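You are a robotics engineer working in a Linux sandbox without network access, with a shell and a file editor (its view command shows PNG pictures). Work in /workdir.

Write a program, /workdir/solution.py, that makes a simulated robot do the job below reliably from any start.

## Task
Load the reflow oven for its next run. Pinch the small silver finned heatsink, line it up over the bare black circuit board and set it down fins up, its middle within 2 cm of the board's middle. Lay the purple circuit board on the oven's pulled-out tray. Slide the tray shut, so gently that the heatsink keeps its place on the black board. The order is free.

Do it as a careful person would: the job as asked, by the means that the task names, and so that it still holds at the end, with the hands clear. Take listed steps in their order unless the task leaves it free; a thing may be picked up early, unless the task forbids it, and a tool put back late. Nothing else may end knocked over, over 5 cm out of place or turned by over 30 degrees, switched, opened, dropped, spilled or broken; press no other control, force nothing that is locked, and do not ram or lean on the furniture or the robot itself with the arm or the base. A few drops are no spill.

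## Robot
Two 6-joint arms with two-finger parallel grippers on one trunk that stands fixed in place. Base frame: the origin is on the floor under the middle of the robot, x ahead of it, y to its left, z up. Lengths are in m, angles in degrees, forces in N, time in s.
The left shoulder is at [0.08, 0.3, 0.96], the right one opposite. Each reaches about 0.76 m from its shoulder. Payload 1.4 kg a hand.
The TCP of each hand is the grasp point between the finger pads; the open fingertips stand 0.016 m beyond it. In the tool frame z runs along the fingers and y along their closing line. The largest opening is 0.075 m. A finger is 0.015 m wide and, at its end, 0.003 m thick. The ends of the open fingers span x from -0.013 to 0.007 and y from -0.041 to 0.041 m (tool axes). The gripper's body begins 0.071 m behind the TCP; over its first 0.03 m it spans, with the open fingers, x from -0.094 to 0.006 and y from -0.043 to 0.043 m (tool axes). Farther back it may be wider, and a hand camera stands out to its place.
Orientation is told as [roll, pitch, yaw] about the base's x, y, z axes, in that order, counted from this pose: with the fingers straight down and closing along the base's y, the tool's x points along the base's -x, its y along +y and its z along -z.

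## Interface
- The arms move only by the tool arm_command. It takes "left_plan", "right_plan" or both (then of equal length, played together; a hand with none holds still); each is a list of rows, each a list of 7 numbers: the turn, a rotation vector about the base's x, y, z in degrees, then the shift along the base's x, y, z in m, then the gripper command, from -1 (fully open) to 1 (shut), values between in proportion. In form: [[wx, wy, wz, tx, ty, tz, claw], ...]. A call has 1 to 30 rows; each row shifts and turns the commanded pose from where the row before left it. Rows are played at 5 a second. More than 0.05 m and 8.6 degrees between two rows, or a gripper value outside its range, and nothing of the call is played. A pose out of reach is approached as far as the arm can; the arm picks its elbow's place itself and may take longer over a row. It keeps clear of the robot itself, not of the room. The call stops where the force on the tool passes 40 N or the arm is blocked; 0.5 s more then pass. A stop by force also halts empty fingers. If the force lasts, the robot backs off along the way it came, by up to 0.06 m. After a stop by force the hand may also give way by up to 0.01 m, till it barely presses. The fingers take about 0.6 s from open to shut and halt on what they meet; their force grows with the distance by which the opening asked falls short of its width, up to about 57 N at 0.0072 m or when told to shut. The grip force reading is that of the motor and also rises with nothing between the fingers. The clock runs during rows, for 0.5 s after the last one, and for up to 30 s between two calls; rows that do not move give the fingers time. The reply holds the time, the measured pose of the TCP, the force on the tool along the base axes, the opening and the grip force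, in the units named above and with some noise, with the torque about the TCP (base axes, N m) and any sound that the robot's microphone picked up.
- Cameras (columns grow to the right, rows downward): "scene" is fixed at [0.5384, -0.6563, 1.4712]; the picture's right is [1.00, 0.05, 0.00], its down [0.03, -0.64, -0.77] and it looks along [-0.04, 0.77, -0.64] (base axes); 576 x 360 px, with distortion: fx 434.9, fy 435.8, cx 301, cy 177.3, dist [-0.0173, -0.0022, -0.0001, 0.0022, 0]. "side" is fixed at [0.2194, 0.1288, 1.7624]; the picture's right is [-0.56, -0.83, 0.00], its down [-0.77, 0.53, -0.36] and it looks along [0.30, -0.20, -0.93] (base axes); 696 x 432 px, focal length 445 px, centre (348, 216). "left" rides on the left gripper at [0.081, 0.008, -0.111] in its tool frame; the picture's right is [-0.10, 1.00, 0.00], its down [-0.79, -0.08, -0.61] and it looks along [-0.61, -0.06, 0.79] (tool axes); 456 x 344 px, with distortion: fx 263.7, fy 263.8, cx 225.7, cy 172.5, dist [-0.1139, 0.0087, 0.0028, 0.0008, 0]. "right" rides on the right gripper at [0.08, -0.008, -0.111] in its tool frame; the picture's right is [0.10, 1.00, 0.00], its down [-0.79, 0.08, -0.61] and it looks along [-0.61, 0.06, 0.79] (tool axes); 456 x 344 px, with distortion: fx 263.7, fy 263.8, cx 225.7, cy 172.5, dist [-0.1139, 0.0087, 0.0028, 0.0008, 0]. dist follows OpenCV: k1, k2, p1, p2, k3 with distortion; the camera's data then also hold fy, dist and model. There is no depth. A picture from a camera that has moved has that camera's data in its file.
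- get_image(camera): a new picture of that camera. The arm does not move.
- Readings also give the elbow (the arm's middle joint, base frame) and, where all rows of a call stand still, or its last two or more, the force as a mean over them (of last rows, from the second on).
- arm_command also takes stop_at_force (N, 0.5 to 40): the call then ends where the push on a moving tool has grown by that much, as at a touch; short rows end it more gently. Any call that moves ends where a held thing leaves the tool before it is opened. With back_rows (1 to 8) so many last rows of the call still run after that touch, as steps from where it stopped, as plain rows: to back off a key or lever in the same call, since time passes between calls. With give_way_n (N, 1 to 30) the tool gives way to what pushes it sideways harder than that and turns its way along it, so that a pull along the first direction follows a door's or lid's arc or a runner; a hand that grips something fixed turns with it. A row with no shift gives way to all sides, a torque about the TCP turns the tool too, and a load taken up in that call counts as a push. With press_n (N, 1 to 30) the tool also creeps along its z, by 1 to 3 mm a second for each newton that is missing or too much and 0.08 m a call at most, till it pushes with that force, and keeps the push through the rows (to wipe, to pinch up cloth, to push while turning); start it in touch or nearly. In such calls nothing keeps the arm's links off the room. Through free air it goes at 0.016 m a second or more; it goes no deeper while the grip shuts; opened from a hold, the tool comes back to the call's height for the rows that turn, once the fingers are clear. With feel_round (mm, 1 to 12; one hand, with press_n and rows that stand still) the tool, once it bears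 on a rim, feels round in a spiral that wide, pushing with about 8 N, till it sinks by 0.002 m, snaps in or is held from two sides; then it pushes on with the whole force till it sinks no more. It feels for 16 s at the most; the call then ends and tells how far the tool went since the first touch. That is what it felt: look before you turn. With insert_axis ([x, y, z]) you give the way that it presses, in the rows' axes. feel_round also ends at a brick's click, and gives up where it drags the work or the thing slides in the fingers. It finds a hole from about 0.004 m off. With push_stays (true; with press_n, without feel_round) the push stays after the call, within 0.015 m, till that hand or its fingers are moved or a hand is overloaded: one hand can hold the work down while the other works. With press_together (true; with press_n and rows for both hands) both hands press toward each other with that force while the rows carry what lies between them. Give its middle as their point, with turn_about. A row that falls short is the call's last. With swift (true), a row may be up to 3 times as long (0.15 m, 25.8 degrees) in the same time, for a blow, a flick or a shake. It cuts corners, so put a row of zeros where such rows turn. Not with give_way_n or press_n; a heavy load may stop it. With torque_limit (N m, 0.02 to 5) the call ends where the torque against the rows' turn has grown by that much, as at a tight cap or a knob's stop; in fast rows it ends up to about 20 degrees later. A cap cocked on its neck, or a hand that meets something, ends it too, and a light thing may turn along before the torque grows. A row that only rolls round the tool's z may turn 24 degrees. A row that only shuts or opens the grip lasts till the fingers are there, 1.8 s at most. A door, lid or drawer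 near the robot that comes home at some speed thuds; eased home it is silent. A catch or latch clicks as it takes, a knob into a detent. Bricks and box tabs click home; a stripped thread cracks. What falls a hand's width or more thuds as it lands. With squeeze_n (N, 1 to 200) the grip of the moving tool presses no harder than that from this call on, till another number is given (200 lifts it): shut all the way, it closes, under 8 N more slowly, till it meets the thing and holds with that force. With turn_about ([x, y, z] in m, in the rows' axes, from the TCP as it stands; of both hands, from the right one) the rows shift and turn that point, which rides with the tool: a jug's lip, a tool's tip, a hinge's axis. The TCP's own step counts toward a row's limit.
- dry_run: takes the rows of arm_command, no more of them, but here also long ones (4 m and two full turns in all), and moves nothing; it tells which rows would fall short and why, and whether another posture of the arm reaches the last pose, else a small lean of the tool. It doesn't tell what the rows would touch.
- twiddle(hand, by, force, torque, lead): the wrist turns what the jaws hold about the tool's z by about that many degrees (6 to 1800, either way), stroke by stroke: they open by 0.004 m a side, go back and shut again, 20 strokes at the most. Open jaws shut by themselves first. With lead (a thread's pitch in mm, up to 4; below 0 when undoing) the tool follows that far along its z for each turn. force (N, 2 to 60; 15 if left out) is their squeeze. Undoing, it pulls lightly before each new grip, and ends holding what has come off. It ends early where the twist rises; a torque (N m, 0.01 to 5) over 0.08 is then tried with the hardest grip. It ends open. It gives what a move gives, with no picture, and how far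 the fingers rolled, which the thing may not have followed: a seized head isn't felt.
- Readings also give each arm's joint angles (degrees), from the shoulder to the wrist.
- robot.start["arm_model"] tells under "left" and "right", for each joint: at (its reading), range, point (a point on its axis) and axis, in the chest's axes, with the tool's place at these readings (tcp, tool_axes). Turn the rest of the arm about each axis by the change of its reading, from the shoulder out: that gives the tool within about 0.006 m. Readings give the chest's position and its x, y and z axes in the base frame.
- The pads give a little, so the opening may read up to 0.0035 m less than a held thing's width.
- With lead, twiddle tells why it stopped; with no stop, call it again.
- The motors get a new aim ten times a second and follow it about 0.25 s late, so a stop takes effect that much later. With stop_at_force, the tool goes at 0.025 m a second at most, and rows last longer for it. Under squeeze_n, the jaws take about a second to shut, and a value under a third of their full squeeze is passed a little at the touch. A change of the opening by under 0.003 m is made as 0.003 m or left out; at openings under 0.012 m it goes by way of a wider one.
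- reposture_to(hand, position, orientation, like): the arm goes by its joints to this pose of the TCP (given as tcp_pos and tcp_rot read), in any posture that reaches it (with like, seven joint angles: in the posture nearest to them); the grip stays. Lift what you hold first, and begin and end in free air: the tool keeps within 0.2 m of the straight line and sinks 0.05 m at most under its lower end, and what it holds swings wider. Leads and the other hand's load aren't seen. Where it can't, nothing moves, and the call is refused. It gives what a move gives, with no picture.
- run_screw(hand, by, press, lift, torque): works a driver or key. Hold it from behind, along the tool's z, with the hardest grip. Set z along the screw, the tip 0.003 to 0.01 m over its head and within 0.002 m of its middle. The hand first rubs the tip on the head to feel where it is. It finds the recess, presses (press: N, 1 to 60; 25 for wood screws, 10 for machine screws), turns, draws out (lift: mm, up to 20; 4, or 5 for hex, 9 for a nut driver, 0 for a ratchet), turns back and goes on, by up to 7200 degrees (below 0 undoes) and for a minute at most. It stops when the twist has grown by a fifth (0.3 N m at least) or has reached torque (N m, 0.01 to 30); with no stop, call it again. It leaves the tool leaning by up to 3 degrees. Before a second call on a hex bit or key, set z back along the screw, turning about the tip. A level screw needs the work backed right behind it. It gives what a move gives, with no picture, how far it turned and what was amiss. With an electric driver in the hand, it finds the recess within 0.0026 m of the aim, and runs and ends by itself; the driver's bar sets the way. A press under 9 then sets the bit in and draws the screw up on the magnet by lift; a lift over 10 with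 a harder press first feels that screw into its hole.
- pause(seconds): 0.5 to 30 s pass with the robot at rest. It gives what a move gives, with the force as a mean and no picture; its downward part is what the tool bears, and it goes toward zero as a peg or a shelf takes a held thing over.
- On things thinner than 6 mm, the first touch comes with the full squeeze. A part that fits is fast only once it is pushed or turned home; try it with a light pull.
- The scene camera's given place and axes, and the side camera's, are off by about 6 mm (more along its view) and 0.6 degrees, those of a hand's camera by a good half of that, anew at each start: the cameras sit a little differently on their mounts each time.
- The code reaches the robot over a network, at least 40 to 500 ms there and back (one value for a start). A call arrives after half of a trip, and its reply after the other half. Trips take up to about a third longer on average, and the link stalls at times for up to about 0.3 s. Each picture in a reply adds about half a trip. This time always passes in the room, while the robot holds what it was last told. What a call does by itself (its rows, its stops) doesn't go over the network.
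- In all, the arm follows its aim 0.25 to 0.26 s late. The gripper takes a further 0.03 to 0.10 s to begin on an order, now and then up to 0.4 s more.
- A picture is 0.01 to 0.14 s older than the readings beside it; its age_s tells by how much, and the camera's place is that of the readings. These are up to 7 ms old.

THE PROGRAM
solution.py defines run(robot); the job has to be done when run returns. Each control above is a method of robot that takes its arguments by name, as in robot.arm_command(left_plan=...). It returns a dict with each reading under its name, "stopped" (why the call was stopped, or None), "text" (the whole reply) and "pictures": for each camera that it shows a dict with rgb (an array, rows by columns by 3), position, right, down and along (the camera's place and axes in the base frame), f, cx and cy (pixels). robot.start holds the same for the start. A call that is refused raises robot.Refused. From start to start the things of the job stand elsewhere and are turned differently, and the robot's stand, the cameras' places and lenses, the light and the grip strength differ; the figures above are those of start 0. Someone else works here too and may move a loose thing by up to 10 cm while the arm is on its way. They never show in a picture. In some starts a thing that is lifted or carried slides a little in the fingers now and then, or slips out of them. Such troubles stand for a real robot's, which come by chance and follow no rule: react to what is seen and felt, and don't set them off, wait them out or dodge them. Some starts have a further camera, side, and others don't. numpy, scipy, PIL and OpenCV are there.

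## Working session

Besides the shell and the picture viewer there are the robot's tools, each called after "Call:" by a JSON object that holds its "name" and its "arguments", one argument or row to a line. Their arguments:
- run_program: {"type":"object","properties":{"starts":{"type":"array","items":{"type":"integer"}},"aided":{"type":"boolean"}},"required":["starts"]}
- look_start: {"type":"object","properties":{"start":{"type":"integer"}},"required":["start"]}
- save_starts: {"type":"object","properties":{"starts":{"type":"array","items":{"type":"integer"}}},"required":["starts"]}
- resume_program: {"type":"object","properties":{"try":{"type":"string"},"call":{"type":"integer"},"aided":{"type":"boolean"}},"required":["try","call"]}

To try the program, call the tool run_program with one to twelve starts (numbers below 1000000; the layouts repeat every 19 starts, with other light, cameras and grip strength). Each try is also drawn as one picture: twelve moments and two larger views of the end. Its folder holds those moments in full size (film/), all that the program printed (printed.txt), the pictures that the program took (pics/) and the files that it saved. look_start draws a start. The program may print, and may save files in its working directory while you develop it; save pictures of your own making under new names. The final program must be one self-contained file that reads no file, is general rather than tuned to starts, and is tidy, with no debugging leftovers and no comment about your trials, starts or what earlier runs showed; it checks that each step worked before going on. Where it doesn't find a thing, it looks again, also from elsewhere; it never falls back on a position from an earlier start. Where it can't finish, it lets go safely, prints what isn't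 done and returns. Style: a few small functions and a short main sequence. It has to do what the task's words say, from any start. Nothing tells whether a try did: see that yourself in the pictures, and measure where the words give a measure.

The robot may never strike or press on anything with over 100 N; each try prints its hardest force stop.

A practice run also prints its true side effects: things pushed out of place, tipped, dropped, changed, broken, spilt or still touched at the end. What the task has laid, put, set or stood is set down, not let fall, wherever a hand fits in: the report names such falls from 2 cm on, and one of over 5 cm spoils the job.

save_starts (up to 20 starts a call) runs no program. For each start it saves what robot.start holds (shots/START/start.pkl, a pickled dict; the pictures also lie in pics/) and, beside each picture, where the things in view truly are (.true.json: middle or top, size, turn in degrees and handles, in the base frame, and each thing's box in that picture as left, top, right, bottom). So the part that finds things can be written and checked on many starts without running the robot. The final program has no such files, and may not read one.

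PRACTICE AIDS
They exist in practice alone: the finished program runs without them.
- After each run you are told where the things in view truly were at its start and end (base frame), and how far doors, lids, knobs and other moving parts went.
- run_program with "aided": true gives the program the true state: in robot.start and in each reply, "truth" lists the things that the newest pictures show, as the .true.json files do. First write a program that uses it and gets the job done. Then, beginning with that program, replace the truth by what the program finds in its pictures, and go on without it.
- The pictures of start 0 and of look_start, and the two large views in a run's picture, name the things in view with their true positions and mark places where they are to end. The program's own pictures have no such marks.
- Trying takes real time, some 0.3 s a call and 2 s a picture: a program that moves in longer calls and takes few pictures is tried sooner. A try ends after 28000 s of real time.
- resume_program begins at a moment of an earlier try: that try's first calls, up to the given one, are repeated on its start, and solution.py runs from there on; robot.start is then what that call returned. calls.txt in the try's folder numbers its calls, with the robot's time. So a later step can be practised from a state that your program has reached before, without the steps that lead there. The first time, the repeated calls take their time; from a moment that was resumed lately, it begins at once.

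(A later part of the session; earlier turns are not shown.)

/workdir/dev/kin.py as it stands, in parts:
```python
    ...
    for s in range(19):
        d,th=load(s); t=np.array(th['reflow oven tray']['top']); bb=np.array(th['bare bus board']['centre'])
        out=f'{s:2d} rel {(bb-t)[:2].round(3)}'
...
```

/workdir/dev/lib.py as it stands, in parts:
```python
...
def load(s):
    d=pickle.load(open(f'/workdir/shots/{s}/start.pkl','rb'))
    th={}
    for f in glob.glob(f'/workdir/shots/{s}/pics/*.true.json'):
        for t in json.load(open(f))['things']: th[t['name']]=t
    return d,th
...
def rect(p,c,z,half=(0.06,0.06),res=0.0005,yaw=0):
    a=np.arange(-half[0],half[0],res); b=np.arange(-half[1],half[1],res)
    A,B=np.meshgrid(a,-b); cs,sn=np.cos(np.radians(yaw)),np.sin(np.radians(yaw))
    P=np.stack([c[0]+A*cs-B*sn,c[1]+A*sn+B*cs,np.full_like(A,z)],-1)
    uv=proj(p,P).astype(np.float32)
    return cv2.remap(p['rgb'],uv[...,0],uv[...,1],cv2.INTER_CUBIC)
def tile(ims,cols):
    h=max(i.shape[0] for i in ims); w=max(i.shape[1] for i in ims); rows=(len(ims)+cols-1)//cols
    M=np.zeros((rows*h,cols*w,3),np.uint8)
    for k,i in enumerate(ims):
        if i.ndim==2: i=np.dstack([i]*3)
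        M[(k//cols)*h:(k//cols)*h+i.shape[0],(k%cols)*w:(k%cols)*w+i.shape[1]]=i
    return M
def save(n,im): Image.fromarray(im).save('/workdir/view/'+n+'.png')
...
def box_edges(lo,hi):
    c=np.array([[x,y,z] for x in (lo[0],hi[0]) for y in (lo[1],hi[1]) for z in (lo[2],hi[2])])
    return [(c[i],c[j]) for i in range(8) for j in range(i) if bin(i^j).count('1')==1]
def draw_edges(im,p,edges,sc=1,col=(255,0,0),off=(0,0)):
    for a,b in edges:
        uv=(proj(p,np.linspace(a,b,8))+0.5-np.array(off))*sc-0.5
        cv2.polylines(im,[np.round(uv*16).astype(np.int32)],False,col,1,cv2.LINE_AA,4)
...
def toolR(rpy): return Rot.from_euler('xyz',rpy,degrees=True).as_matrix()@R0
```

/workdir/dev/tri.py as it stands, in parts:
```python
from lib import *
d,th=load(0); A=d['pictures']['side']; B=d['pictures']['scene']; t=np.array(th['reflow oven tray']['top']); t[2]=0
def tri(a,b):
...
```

View /workdir/view/a.png

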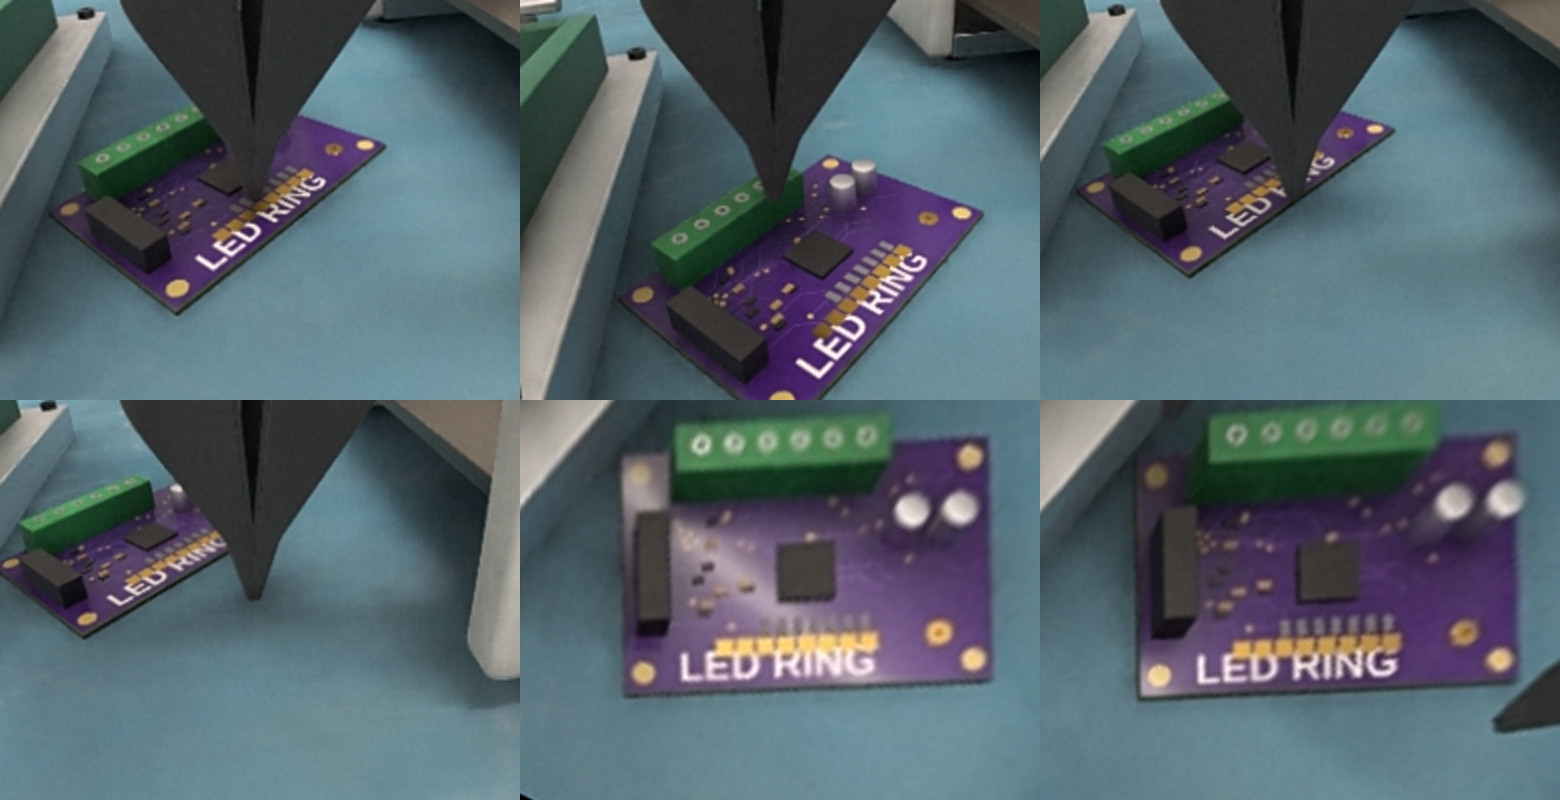

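```bash
cd /workdir/dev; python3 - <<'EOF'
from lib import *
seen={}
for s in range(19):
    d,th=load(s); t=np.array(th['reflow oven tray']['top']); t[2]=0
    for n,x in th.items():
        if 'size' in x and 'centre' in x and n not in seen: seen[n]=1; print(n,(np.array(x['centre'])-t).round(3),x['size'],x['yaw'])
# median orthophotos of the whole cell at several heights
def ortho(z,c,half,res):
    S=[]
    for s in range(20):
        d,th=load(s); t=np.array(th['reflow oven tray']['top'])
        for cam in('side',):
            im=rect(d['pictures'][cam],t[:2]+c,z,half,res,-90).astype(np.float32); im[im.sum(2)==0]=np.nan; S.append(im)
    im=np.nan_to_num(np.nanmedian(S,0)).astype(np.uint8)
    for x in np.arange(-.3,.41,.1):
        v=int((c[0]+half[1]-x)/res); cv2.line(im,(0,v),(2000,v),(255,0,0),1); cv2.putText(im,f'{x:.1f}',(0,v-2),0,.45,(255,0,0))
    for y in np.arange(-.8,.81,.1):
        u=int((c[1]+half[0]-y)/res); cv2.line(im,(u,0),(u,2000),(255,0,0),1); cv2.putText(im,f'{y:.1f}',(u+2,12),0,.45,(255,0,0))
    return im
save('a',ortho(.865,np.array([.05,-.05]),(.75,.33),.001))
EOF
```

```text
heatsink [-0.023 -0.198  0.861] [0.05, 0.04, 0.022] 110.0
bare bus board [ 0.043 -0.046  0.887] [0.09, 0.06, 0.002] 153.0
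lighting board [-0.161  0.195  0.857] [0.09, 0.06, 0.014] -171.0
inspection microscope [ 0.16  -0.38   1.015] [0.18, 0.24, 0.33] -90.0
silicone mat [-0.07  -0.93   0.852] [0.24, 0.16, 0.004] -90.0
reflow oven [0.25  0.    0.955] [0.34, 0.3, 0.21] -90.0
encoder board [-0.06   0.76   0.857] [0.09, 0.06, 0.014] -90.0<stdin>:14: RuntimeWarning: All-NaN slice encountered
```

View /workdir/view/a.png

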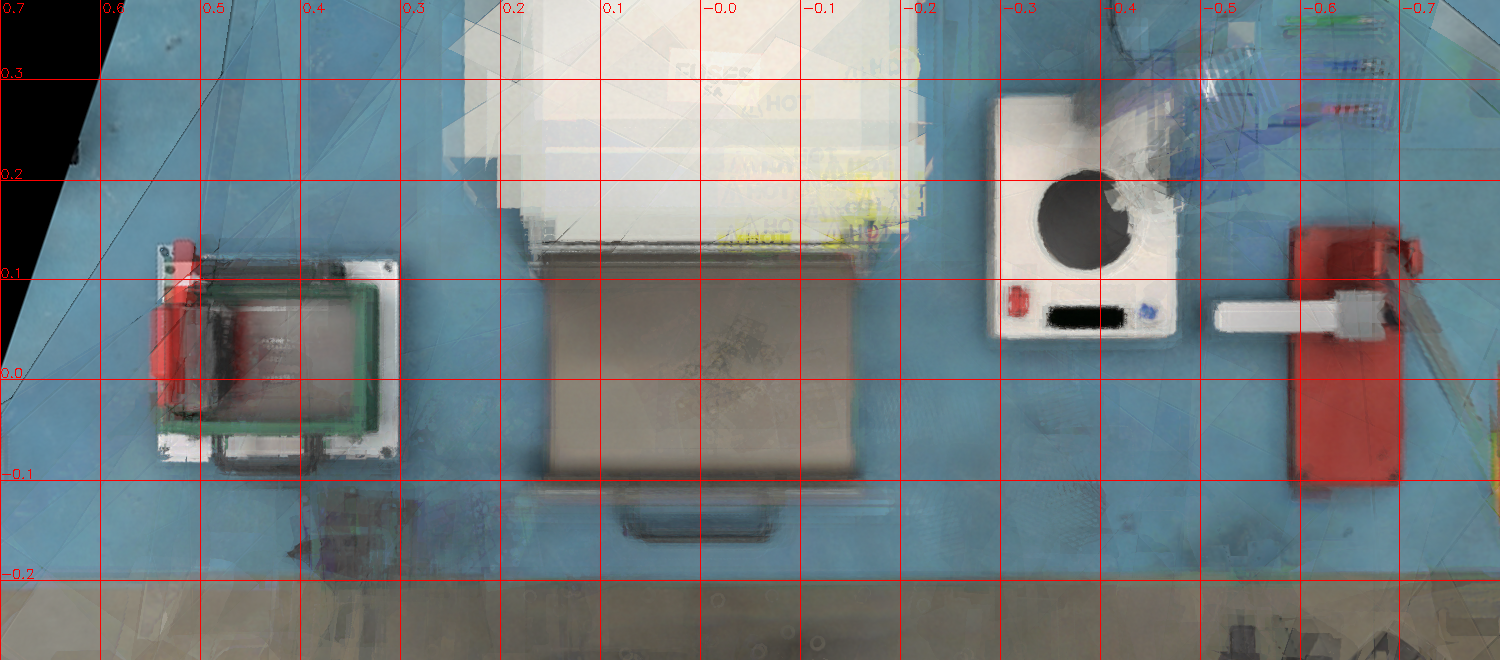

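```bash
cd /workdir/dev; cat > core0.py <<'EOF'
import cv2, numpy as np
from scipy.spatial.transform import Rotation as Rot
BOX=dict(
 oven=[(0.10,-0.17,0.856),(0.40,0.17,1.06),(1,0,0)],
 panel=[(-0.112,-0.168,0.862),(-0.10,0.168,0.968),(1,0,0)],
 tray=[(-0.10,-0.15,0.882),(0.10,0.15,0.886),(1,0,-1)],
 fascia=[(0.098,-0.16,0.985),(0.10,0.16,1.052),(-1,0,0)],
 scope=[(0.04,-0.47,0.853),(0.28,-0.29,0.88),(1,0,0)],
 stencil=[(-0.08,0.30,0.855),(0.12,0.54,0.867),(1,0,0)],
 bench=[(-0.2,-0.8,0.82),(0.5,0.8,0.85),(-1,0,1)],
)
class View:
    def __init__(s,p):
        s.rgb=cv2.GaussianBlur(np.sqrt(p['rgb'].astype(np.float32)/255),(0,0),.7); s.raw=p['rgb']
        s.eye=np.array(p['position'],float); s.axes=Rot.from_matrix(np.array([p['right'],p['down'],p['along']]).T).as_matrix()
        s.f=np.array([p['f'],p.get('fy',p['f'])]); s.c=np.array([p['cx'],p['cy']]); s.dist=p.get('dist',np.zeros(5))
        s.free=np.ones(s.rgb.shape[:2],np.uint8)
    def project(s,P,eye=None,axes=None):
        q=(P-(s.eye if eye is None else eye))@(s.axes if axes is None else axes)
        z=np.maximum(q[...,2],1e-3); x,y=q[...,0]/z,q[...,1]/z; k1,k2,p1,p2,_=s.dist
        r2=np.minimum(x*x+y*y,2.5); g=1+r2*(k1+r2*k2)
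        return np.stack([x*g+2*p1*x*y+p2*(r2+2*x*x),y*g+p1*(r2+2*y*y)+2*p2*x*y],-1)*s.f+s.c
def sample(im,uv):
    m=uv.reshape(-1,uv.shape[-2],2).astype(np.float32)
    return cv2.remap(im,m,None,cv2.INTER_LINEAR).reshape(uv.shape[:-1]+im.shape[2:])
def hidden(P,eye,boxes):
    d=eye-P; d=np.where(abs(d)<1e-9,1e-9,d); h=np.zeros(len(P),bool)
    for lo,hi,*_ in boxes:
        a,b=(np.array(lo)+5e-4-P)/d,(np.array(hi)-5e-4-P)/d
        t0,t1=np.minimum(a,b).max(1),np.maximum(a,b).min(1); h|=(t0<t1)&(t1>0)&(t0<1)
    return h
def outline(boxes,eye,step=.012):
    out=[]
    for bi,(lo,hi,tint) in enumerate(boxes):
        B=np.array([lo,hi]); front=np.array([eye<B[0],eye>B[1]])
        for a in range(3):
            b,c=(a+1)%3,(a+2)%3
            for i in(0,1):
                for j in(0,1):
                    if front[i,b]==front[j,c]: continue
                    for t in np.arange(B[0,a]+step/2,B[1,a]-step/4,step):
                        p=np.zeros(3);p[[a,b,c]]=t,B[i,b],B[j,c]; inn=np.zeros(3)
                        inn[b]=1-2*i; inn[c]=1-2*j
                        out.append([*p,*np.eye(3)[a],*inn,*tint,bi,b+3*i,c+3*j])
    out=np.array(out); return out[~hidden(out[:,:3],eye,boxes)]
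def normals(v,E):
    uv=v.project(E[:,:3]); t=v.project(E[:,:3]+.001*E[:,3:6])-uv; t/=np.linalg.norm(t,axis=1,keepdims=True)+1e-9
    n=t[:,::-1]*[1,-1]; n*=np.sign(((v.project(E[:,:3]+.001*E[:,6:9])-uv)*n).sum(1))[:,None]
    return uv,t,n
def find_edges(v,E,reach):
    uv,t,n=normals(v,E); s=np.arange(-reach-1,reach+1.01,.5)
    g=uv[:,None]+s[:,None]*n[:,None]
    prof=sum((sample(v.rgb,g+k*t[:,None])*E[:,None,9:12]).sum(-1) for k in(-1.5,0,1.5))/3
    free=sample(v.free.astype(np.float32),g).min(1)>.99
    d=prof[:,4:]-prof[:,:-4]; s=s[2:-2]
    peak=np.zeros_like(d); peak[:,1:-1]=np.where((d[:,1:-1]>=d[:,2:])&(d[:,1:-1]>d[:,:-2]),d[:,1:-1],0)
    k=(np.minimum(peak,.12)*np.exp(-.5*(s/reach)**2)).argmax(1).clip(1,len(s)-2); i=np.arange(len(E))
    a,b,c=d[i,k-1],d[i,k],d[i,k+1]; off=s[k]+.25*(a-c)/np.minimum(a-2*b+c,-1e-6)
    ok=free&(peak[i,k]>.025)
    return uv+off[:,None]*n,n,ok,free
def moved(v,eye,axes,x): return eye+x[:3],Rot.from_rotvec(x[3:]).as_matrix()@axes
def track(v,boxes,sp,sr,span=24):
    eye0,ax0=v.eye.copy(),v.axes.copy(); E=outline(boxes,v.eye); uv,t,n=normals(v,E)
    k=sample(v.free,uv[None])[0]>0; im=cv2.GaussianBlur(v.rgb,(0,0),1.5); best=(-9,)
    sh=np.stack(np.meshgrid(*[np.arange(-span,span+1,2.)]*2),-1).reshape(-1,2)
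    for roll in np.radians([-4,-2,0,2,4] if sr>.02 else [0]):
        v.axes=ax0@Rot.from_rotvec([0,0,roll]).as_matrix(); uv,t,n=normals(v,E[k]); 
        J=[ (v.project(E[k,:3],axes=v.axes@Rot.from_rotvec(np.eye(3)[a]*1e-3).as_matrix())-uv)/1e-3/v.f[0] for a in(0,1)]
        g=uv+sh[:,:1,None]*J[0]+sh[:,1:,None]*J[1]
        c=((sample(im,g+2*n)-sample(im,g-2*n))*E[k,9:12]).sum(-1).clip(-.06,.12)*(sample(v.free,g+2*n)*sample(v.free,g-2*n))
        sc=c.mean(1); i=sc.argmax()
        if sc[i]>best[0]: best=(sc[i],v.axes@Rot.from_rotvec([*(sh[i]/v.f[0]),0]).as_matrix())
    x=np.r_[0,0,0,Rot.from_matrix(best[1]@ax0.T).as_rotvec()]; W=np.diag(1/np.r_[[sp]*3,[sr]*3]**2)
    for reach in(6,4,3,2,2):
        v.eye,v.axes=moved(v,eye0,ax0,x); E=outline(boxes,v.eye); q,n,ok,free=find_edges(v,E,reach); q,n,P=q[ok],n[ok],E[ok,:3]
        f=lambda x:((v.project(P,*moved(v,eye0,ax0,x))-q)*n).sum(1)
        for it in range(3):
            r=f(x); J=np.stack([(f(x+1e-4*e)-r)/1e-4 for e in np.eye(6)],1); w=1/(1+(r/(reach/4))**2)**2/2**2
            H=J.T@(J*w[:,None])+W; x=x-np.linalg.solve(H,J.T@(w*r)+W@x)
    v.eye,v.axes=moved(v,eye0,ax0,x); r=f(x)
    return dict(x=x,cov=np.linalg.inv(H),E=E[ok],q=q,n=n,r=r,nfree=free.sum(),inl=(abs(r)<1).sum())
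EOF
cat > fitbox.py <<'EOF'
from lib import *
import core0 as C
B=[[np.array(a,float) for a in b] for b in C.BOX.values()]
for it in range(4):
    rows=[];rhs=[];st=[]
    for s in range(20):
        d,th=load(s); t=np.array(th['reflow oven tray']['top'])*[1,1,0]
        for cam in('scene','side'):
            v=C.View(d['pictures'][cam]); v.eye-=t; o=C.track(v,B,.008,.008,12)
            st.append((o['inl'],o['nfree'],*(o['x'][:3]*1000),*np.degrees(o['x'][3:])))
            E=o['E']; uv=v.project(E[:,:3])
            for e,u,n,r in zip(E,uv,o['n'],o['r']):
                row=np.zeros(len(B)*6)
                for k in e[13:15].astype(int): row[int(e[12])*6+k]=(v.project(e[:3]+.001*np.eye(3)[k%3])-u)@n
                w=1/(1+(r/.8)**2); rows.append(row*w); rhs.append(-r*w)
    A=np.array(rows); dx=np.linalg.solve(A.T@A+2*np.eye(A.shape[1]),A.T@np.array(rhs))*.001
    fixed={('tray',5),('bench',5),('tray',0),('tray',3),('bench',1),('bench',4),('bench',3),('fascia',3),('oven',5)}
    for i,nm in enumerate(C.BOX):
        for k in range(6):
            if (nm,k) not in fixed: B[i][k//3][k%3]+=dx[i*6+k]
    st=np.array(st); print(st.mean(0).round(2),st.std(0).round(2),st[:,0].min())
for nm,b in zip(C.BOX,B): print(nm,b[0].round(4),b[1].round(4))
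EOF
time python3 fitbox.py
```

```text
[ 2.5245e+02  4.9028e+02 -1.4100e+00  3.9000e-01  1.6600e+00 -1.0000e-02
 -8.0000e-02 -6.0000e-02] [67.47 91.95  2.62  3.91  4.19  0.2   0.26  0.26] 144.0
[ 2.7695e+02  4.9550e+02 -9.3000e-01  4.0000e-01  1.7900e+00 -0.0000e+00
 -6.0000e-02 -6.0000e-02] [73.57 93.13  2.69  3.89  4.32  0.2   0.25  0.26] 138.0
[ 3.028e+02  4.984e+02 -9.900e-01  4.900e-01  1.620e+00 -1.000e-02
 -6.000e-02 -5.000e-02] [76.6  93.03  2.83  3.81  4.33  0.21  0.25  0.26] 176.0
[ 3.1440e+02  4.9845e+02 -6.5000e-01  6.1000e-01  1.6500e+00 -1.0000e-02
 -4.0000e-02 -4.0000e-02] [74.18 93.    2.95  3.67  4.28  0.22  0.26  0.26] 174.0
oven [ 0.1005 -0.1693  0.8579] [0.3996 0.1696 1.06  ]
panel [-0.1156 -0.1669  0.8631] [-0.1026  0.1671  0.9687]
tray [-0.1    -0.1501  0.8828] [0.1    0.1502 0.886 ]
fascia [ 0.0989 -0.1595  0.9824] [0.1    0.1595 1.0549]
scope [ 0.0407 -0.4691  0.855 ] [ 0.279  -0.2913  0.8795]
stencil [-0.08    0.3015  0.8566] [0.1194 0.539  0.8708]
bench [-0.2    -0.8     0.8204] [0.5  0.8  0.85]
real	0m12.951s
user	0m13.132s
sys	0m0.267s
```

```bash
cd /workdir/dev; python3 - <<'EOF'
s=open('core0.py').read()
a=s.index('BOX=dict'); b=s.index('class View')
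s=s[:a]+'''BOX=dict(
 oven=[(0.10,-0.1695,0.858),(0.40,0.1695,1.06),(1,0,0)],
 panel=[(-0.116,-0.167,0.863),(-0.1025,0.167,0.969),(1,0,0)],
 tray=[(-0.103,-0.15,0.882),(0.10,0.15,0.886),(1,0,-1)],
 fascia=[(0.099,-0.16,0.982),(0.10,0.16,1.055),(-1,0,0)],
 scope=[(0.0405,-0.469,0.855),(0.279,-0.291,0.88),(1,0,0)],
 stencil=[(-0.08,0.301,0.857),(0.12,0.539,0.871),(1,0,0)],
 bench=[(-0.2,-0.8,0.82),(0.5,0.8,0.85),(-1,0,1)],
)
def hand_parts(op):
    fin=np.array([(x,y,z) for x,z,t in((.007,.016,.003),(-.013,.016,.003),(.007,-.04,.027),(-.088,-.04,.022),(.007,-.06,.028),(-.088,-.06,.022)) for y in(op/2,op/2+t)])
    body=np.array([(x,y,z) for x in(-.094,.006) for y in(-.045,.045) for z in(-.056,-.101)])
    return [fin,fin*[1,-1,1],body]
def mask_hand(v,p,R,op):
    for part in hand_parts(op):
        P=p+part@R.T; P=(P[:,None,None]+(P[None,:,None]-P[:,None,None])*np.linspace(0,1,5)[:,None]).reshape(-1,3)
        cv2.fillConvexPoly(v.free,cv2.convexHull(v.project(P).round().astype(np.int32)),0)
    v.free=cv2.erode(v.free,np.ones((11,11),np.uint8))
'''+s[b:]
open('core0.py','w').write(s)
EOF
cat > herr.py <<'EOF'
from lib import *
import core0 as C, sys
np.set_printoptions(suppress=True,linewidth=200)
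def analyse(run,show=False):
    L=pickle.load(open(f'../runs/{run}/log.pkl','rb')); ims=[];out=[]
    t=np.array([x for x in L[0][1]['truth'] if x['name']=='reflow oven tray'][0]['top'])*[1,1,0]
    for tag,r in L:
        if 't' in r: last=r
        for h,p in (r.get('pictures') or {}).items():
            if h not in('left','right'): continue
            v=C.View(p); v.eye-=t; tp=np.array(last[h+'_tcp_pos'])-t; R=toolR(last[h+'_tcp_rot']); C.mask_hand(v,tp,R,last[h+'_opening']); e0=v.eye.copy()
            o=C.track(v,list(C.BOX.values()),.012,.06); dR=Rot.from_rotvec(o['x'][3:]); dt=v.eye+dR.apply(tp-e0)-tp
            sd=np.sqrt(np.diag(o['cov'])); out.append((h,last,o,dt,tp+t,e0+t))
            if show: print(tag,h,o['inl'],o['nfree'],'dTCP',(dt*1000).round(1),'rot',np.degrees(o['x'][3:]).round(1),'sd',(sd[:3]*1000).round(1),np.degrees(sd[3:]).round(1),np.array(last[h+'_joint angles']).round()[[0,1,3,4,5,6]])
            im=p['rgb'].copy(); im[v.free==0]=im[v.free==0]//2+np.uint8([60,0,0])
            for u in v.project(C.outline(list(C.BOX.values()),v.eye)[:,:3]): cv2.circle(im,tuple(u.round().astype(int).tolist()),1,(255,0,0),-1)
            for u in o['q'][abs(o['r'])<1]: cv2.circle(im,tuple(u.round().astype(int).tolist()),1,(0,255,0),-1)
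            ims.append(im[::-1,::-1])
    return out,ims,L
if __name__=='__main__':
    out,ims,L=analyse(sys.argv[1],True); save('a',tile(ims[2:18:2],4))
EOF
python3 herr.py 003_start12
```

```text
start right 28 60 dTCP [0.3 0.6 3.6] rot [ 1.3 -1.1 -1.5] sd [ 1.4 11.2 10.7] [0.8 1.4 0.4] [-0. 27. 93. 60. 90. -0.]
start left 35 45 dTCP [ 2.5  8.4 -1.8] rot [ 4.2 -0.9  0.3] sd [ 2.4 12.  10.1] [0.8 1.5 0.8] [  0.   8. 118.  54.  90.  -0.]
hs right 81 123 dTCP [ 0.6 -2.  -5.5] rot [ 1.9  1.8 -1. ] sd [2.4 2.2 3.4] [0.4 0.6 0.2] [ 9. 26. 68. 80. 90.  9.]
hs right 71 123 dTCP [-1.1 -0.3 -5.6] rot [ 0.4  1.  -1. ] sd [3.7 3.9 4.8] [0.8 0.9 0.4] [ 11.   5. 100.  56.  94.  11.]
hs right 110 171 dTCP [ 0.7  0.7 -3.2] rot [ 1.5  2.7 -0.6] sd [1.7 2.  2.1] [0.2 0.4 0.2] [  8.  20.  81.  69.  86. -22.]
hs right 75 96 dTCP [ 1.9 -1.7 -6.5] rot [ 0.7  2.  -1.2] sd [2.1 2.8 3.6] [0.4 0.6 0.2] [11. 22. 78. 71. 96. 41.]
hs right 28 56 dTCP [-1.4 -2.1 -0.3] rot [ 0.1  0.5 -1.2] sd [8.3 7.2 7.7] [2.1 2.1 0.2] [ 8. 40. 60. 79. 90.  9.]
hs right 91 185 dTCP [ 2.4 -4.3 -2.1] rot [1.1 4.2 0.6] sd [1.7 2.9 2.7] [0.3 0.2 0.4] [ 13.  -8. 125.  29.  97.  11.]
hs right 203 289 dTCP [ 7.4 -1.9 -5.1] rot [2.5 2.7 0.5] sd [1.5 1.7 3.3] [0.2 0.4 0.2] [-10.  -6. 130.  23.  57. -40.]
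bb right 168 257 dTCP [ 2.5 -3.1 -2.3] rot [ 0.6  3.7 -0.4] sd [1.2 1.7 1.7] [0.2 0.3 0.1] [18. 34. 38. 85. 91.  3.]
bb right 166 258 dTCP [ 2.2 -3.4 -2.6] rot [ 0.5  3.6 -0.4] sd [1.3 1.7 1.9] [0.2 0.3 0.1] [19. 34. 38. 85. 91.  3.]
bb right 165 262 dTCP [ 2.  -4.1 -3.8] rot [ 0.4  3.4 -0.5] sd [1.2 1.5 1.8] [0.2 0.3 0.1] [19. 38. 33. 84. 89. -3.]
bb right 208 329 dTCP [-6.2 -0.3 -7.5] rot [ 0.4  3.9 -0.1] sd [0.8 0.8 1.7] [0.3 0.2 0.1] [ 16.  53.  16.  84.  75. -29.]
pb left 66 101 dTCP [-4.3 -1.6 -0.7] rot [ 0.7  1.9 -1.1] sd [1.1 2.2 2.4] [0.3 0.3 0.3] [-4. 39. 49. 87. 90. -4.]
pb left 101 157 dTCP [-3.9 -2.6 -2.6] rot [ 1.5  2.8 -1.1] sd [1.9 1.4 1.7] [0.3 0.3 0.2] [-13.  35.  57.  74.  77. -41.]
pb left 39 87 dTCP [-3.6  1.4 -7.1] rot [-1.5  2.  -0.6] sd [1.1 3.  1.8] [0.6 0.5 0.4] [-5. 54. 27. 85. 92. 14.]
pb left 37 84 dTCP [-4.7  0.3 -7.5] rot [-1.3  1.7 -0.7] sd [1.6 2.5 1.9] [0.5 0.6 0.4] [-5. 56. 25. 85. 92.  8.]
pb left 23 52 dTCP [-4.9 -1.7 -7.9] rot [-0.2  1.8 -0.3] sd [2.3 3.7 2.8] [0.9 1.1 0.6] [-5. 42. 61. 62. 89. -5.]
touch left 37 66 dTCP [-1.3 -7.3 -3.6] rot [ 1.9  2.9 -1.8] sd [1.  2.7 1.3] [0.5 0.4 0.6] [-5. 42. 70. 47. 89. -5.]
touch left 43 73 dTCP [-3.7 -8.1 -5.2] rot [ 0.8  2.1 -0.5] sd [5.  2.1 1.8] [0.6 0.6 0.5] [-6. 52. 49. 58. 88. -6.]
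touch left 33 75 dTCP [-2.  -6.1 -3.4] rot [ 1.4  2.5 -2.3] sd [1.  3.  1.5] [0.8 0.5 0.6] [-4. 41. 70. 48. 89. -4.]
touch left 25 77 dTCP [-0.9 -6.6 -2.7] rot [-0.7  0.9 -1.1] sd [8.3 6.2 6.1] [0.8 0.9 0.7] [-3. 52. 49. 58. 89. -3.]
touch left 41 65 dTCP [ 0.7 -7.7 -3.4] rot [ 1.3  2.6 -1.2] sd [1.1 2.9 1.5] [0.5 0.4 0.8] [-8. 42. 70. 48. 88. -8.]
touch left 38 67 dTCP [-3.1 -3.8 -6.6] rot [ 0.9  2.2 -0.5] sd [5.7 2.8 4.1] [0.9 1.  0.6] [-8. 63. 27. 68. 88. -8.]
```

View /workdir/view/a.png

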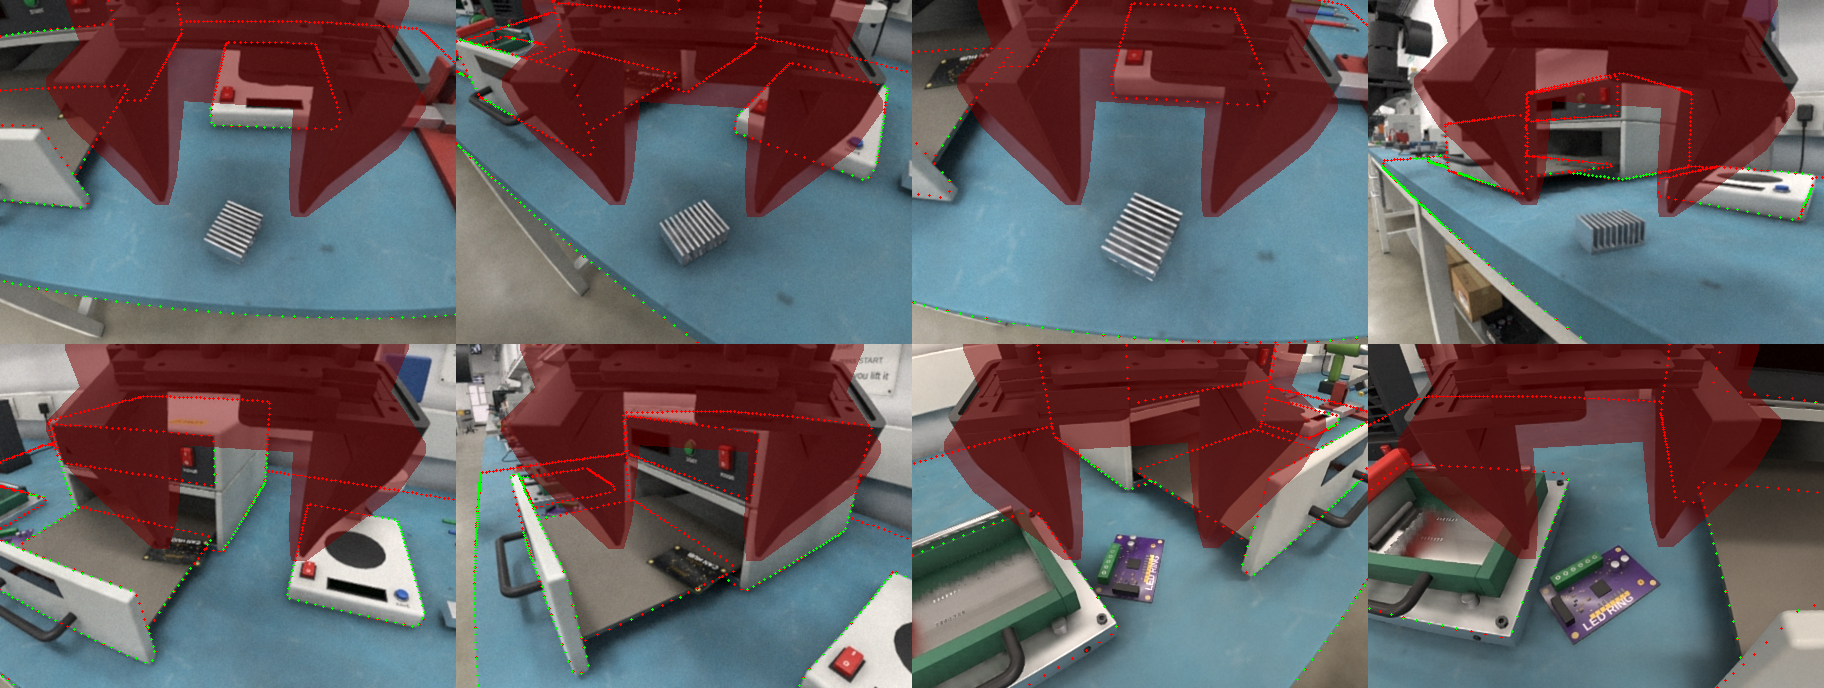

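```bash
cd /workdir/dev; cat > chk.py <<'EOF'
from lib import *
K=[((0.088,-0.135,1.005),(0.10,-0.035,1.04)),((-0.158,-0.07,0.894),(-0.116,0.07,0.906)),
((0.06,-0.455,0.88),(0.09,-0.30,0.892)),((0.11,-0.43,0.95),(0.28,-0.33,1.18)),
((-0.095,0.325,0.87),(0.12,0.515,0.90)),((-0.04,0.465,0.9),(0.08,0.515,0.94)),
((-0.11,-0.70,0.85),(0.15,-0.60,0.875)),((0.04,-0.68,0.85),(0.15,-0.51,0.91)),((-0.04,-0.675,0.88),(0.15,-0.625,1.05)),((-0.2,-0.67,1.0),(-0.04,-0.63,1.17))]
ims=[]
for s,c in((7,'scene'),(13,'scene'),(5,'side'),(0,'scene')):
    d,th=load(s); p=d['pictures'][c]; t=np.array(th['reflow oven tray']['top'])*[1,1,0]
    im=cv2.resize(p['rgb'],None,fx=1.5,fy=1.5,interpolation=cv2.INTER_CUBIC)
    for lo,hi in K: draw_edges(im,p,box_edges(t+lo,t+hi),1.5)
    draw_edges(im,p,box_edges((-.1,-.4,.85),(.12,.4,.9)),1.5,(0,255,0))
    ims.append(im[:540,:864])
save('a',tile(ims,2))
EOF
python3 chk.py
```

```text
(no output)
```

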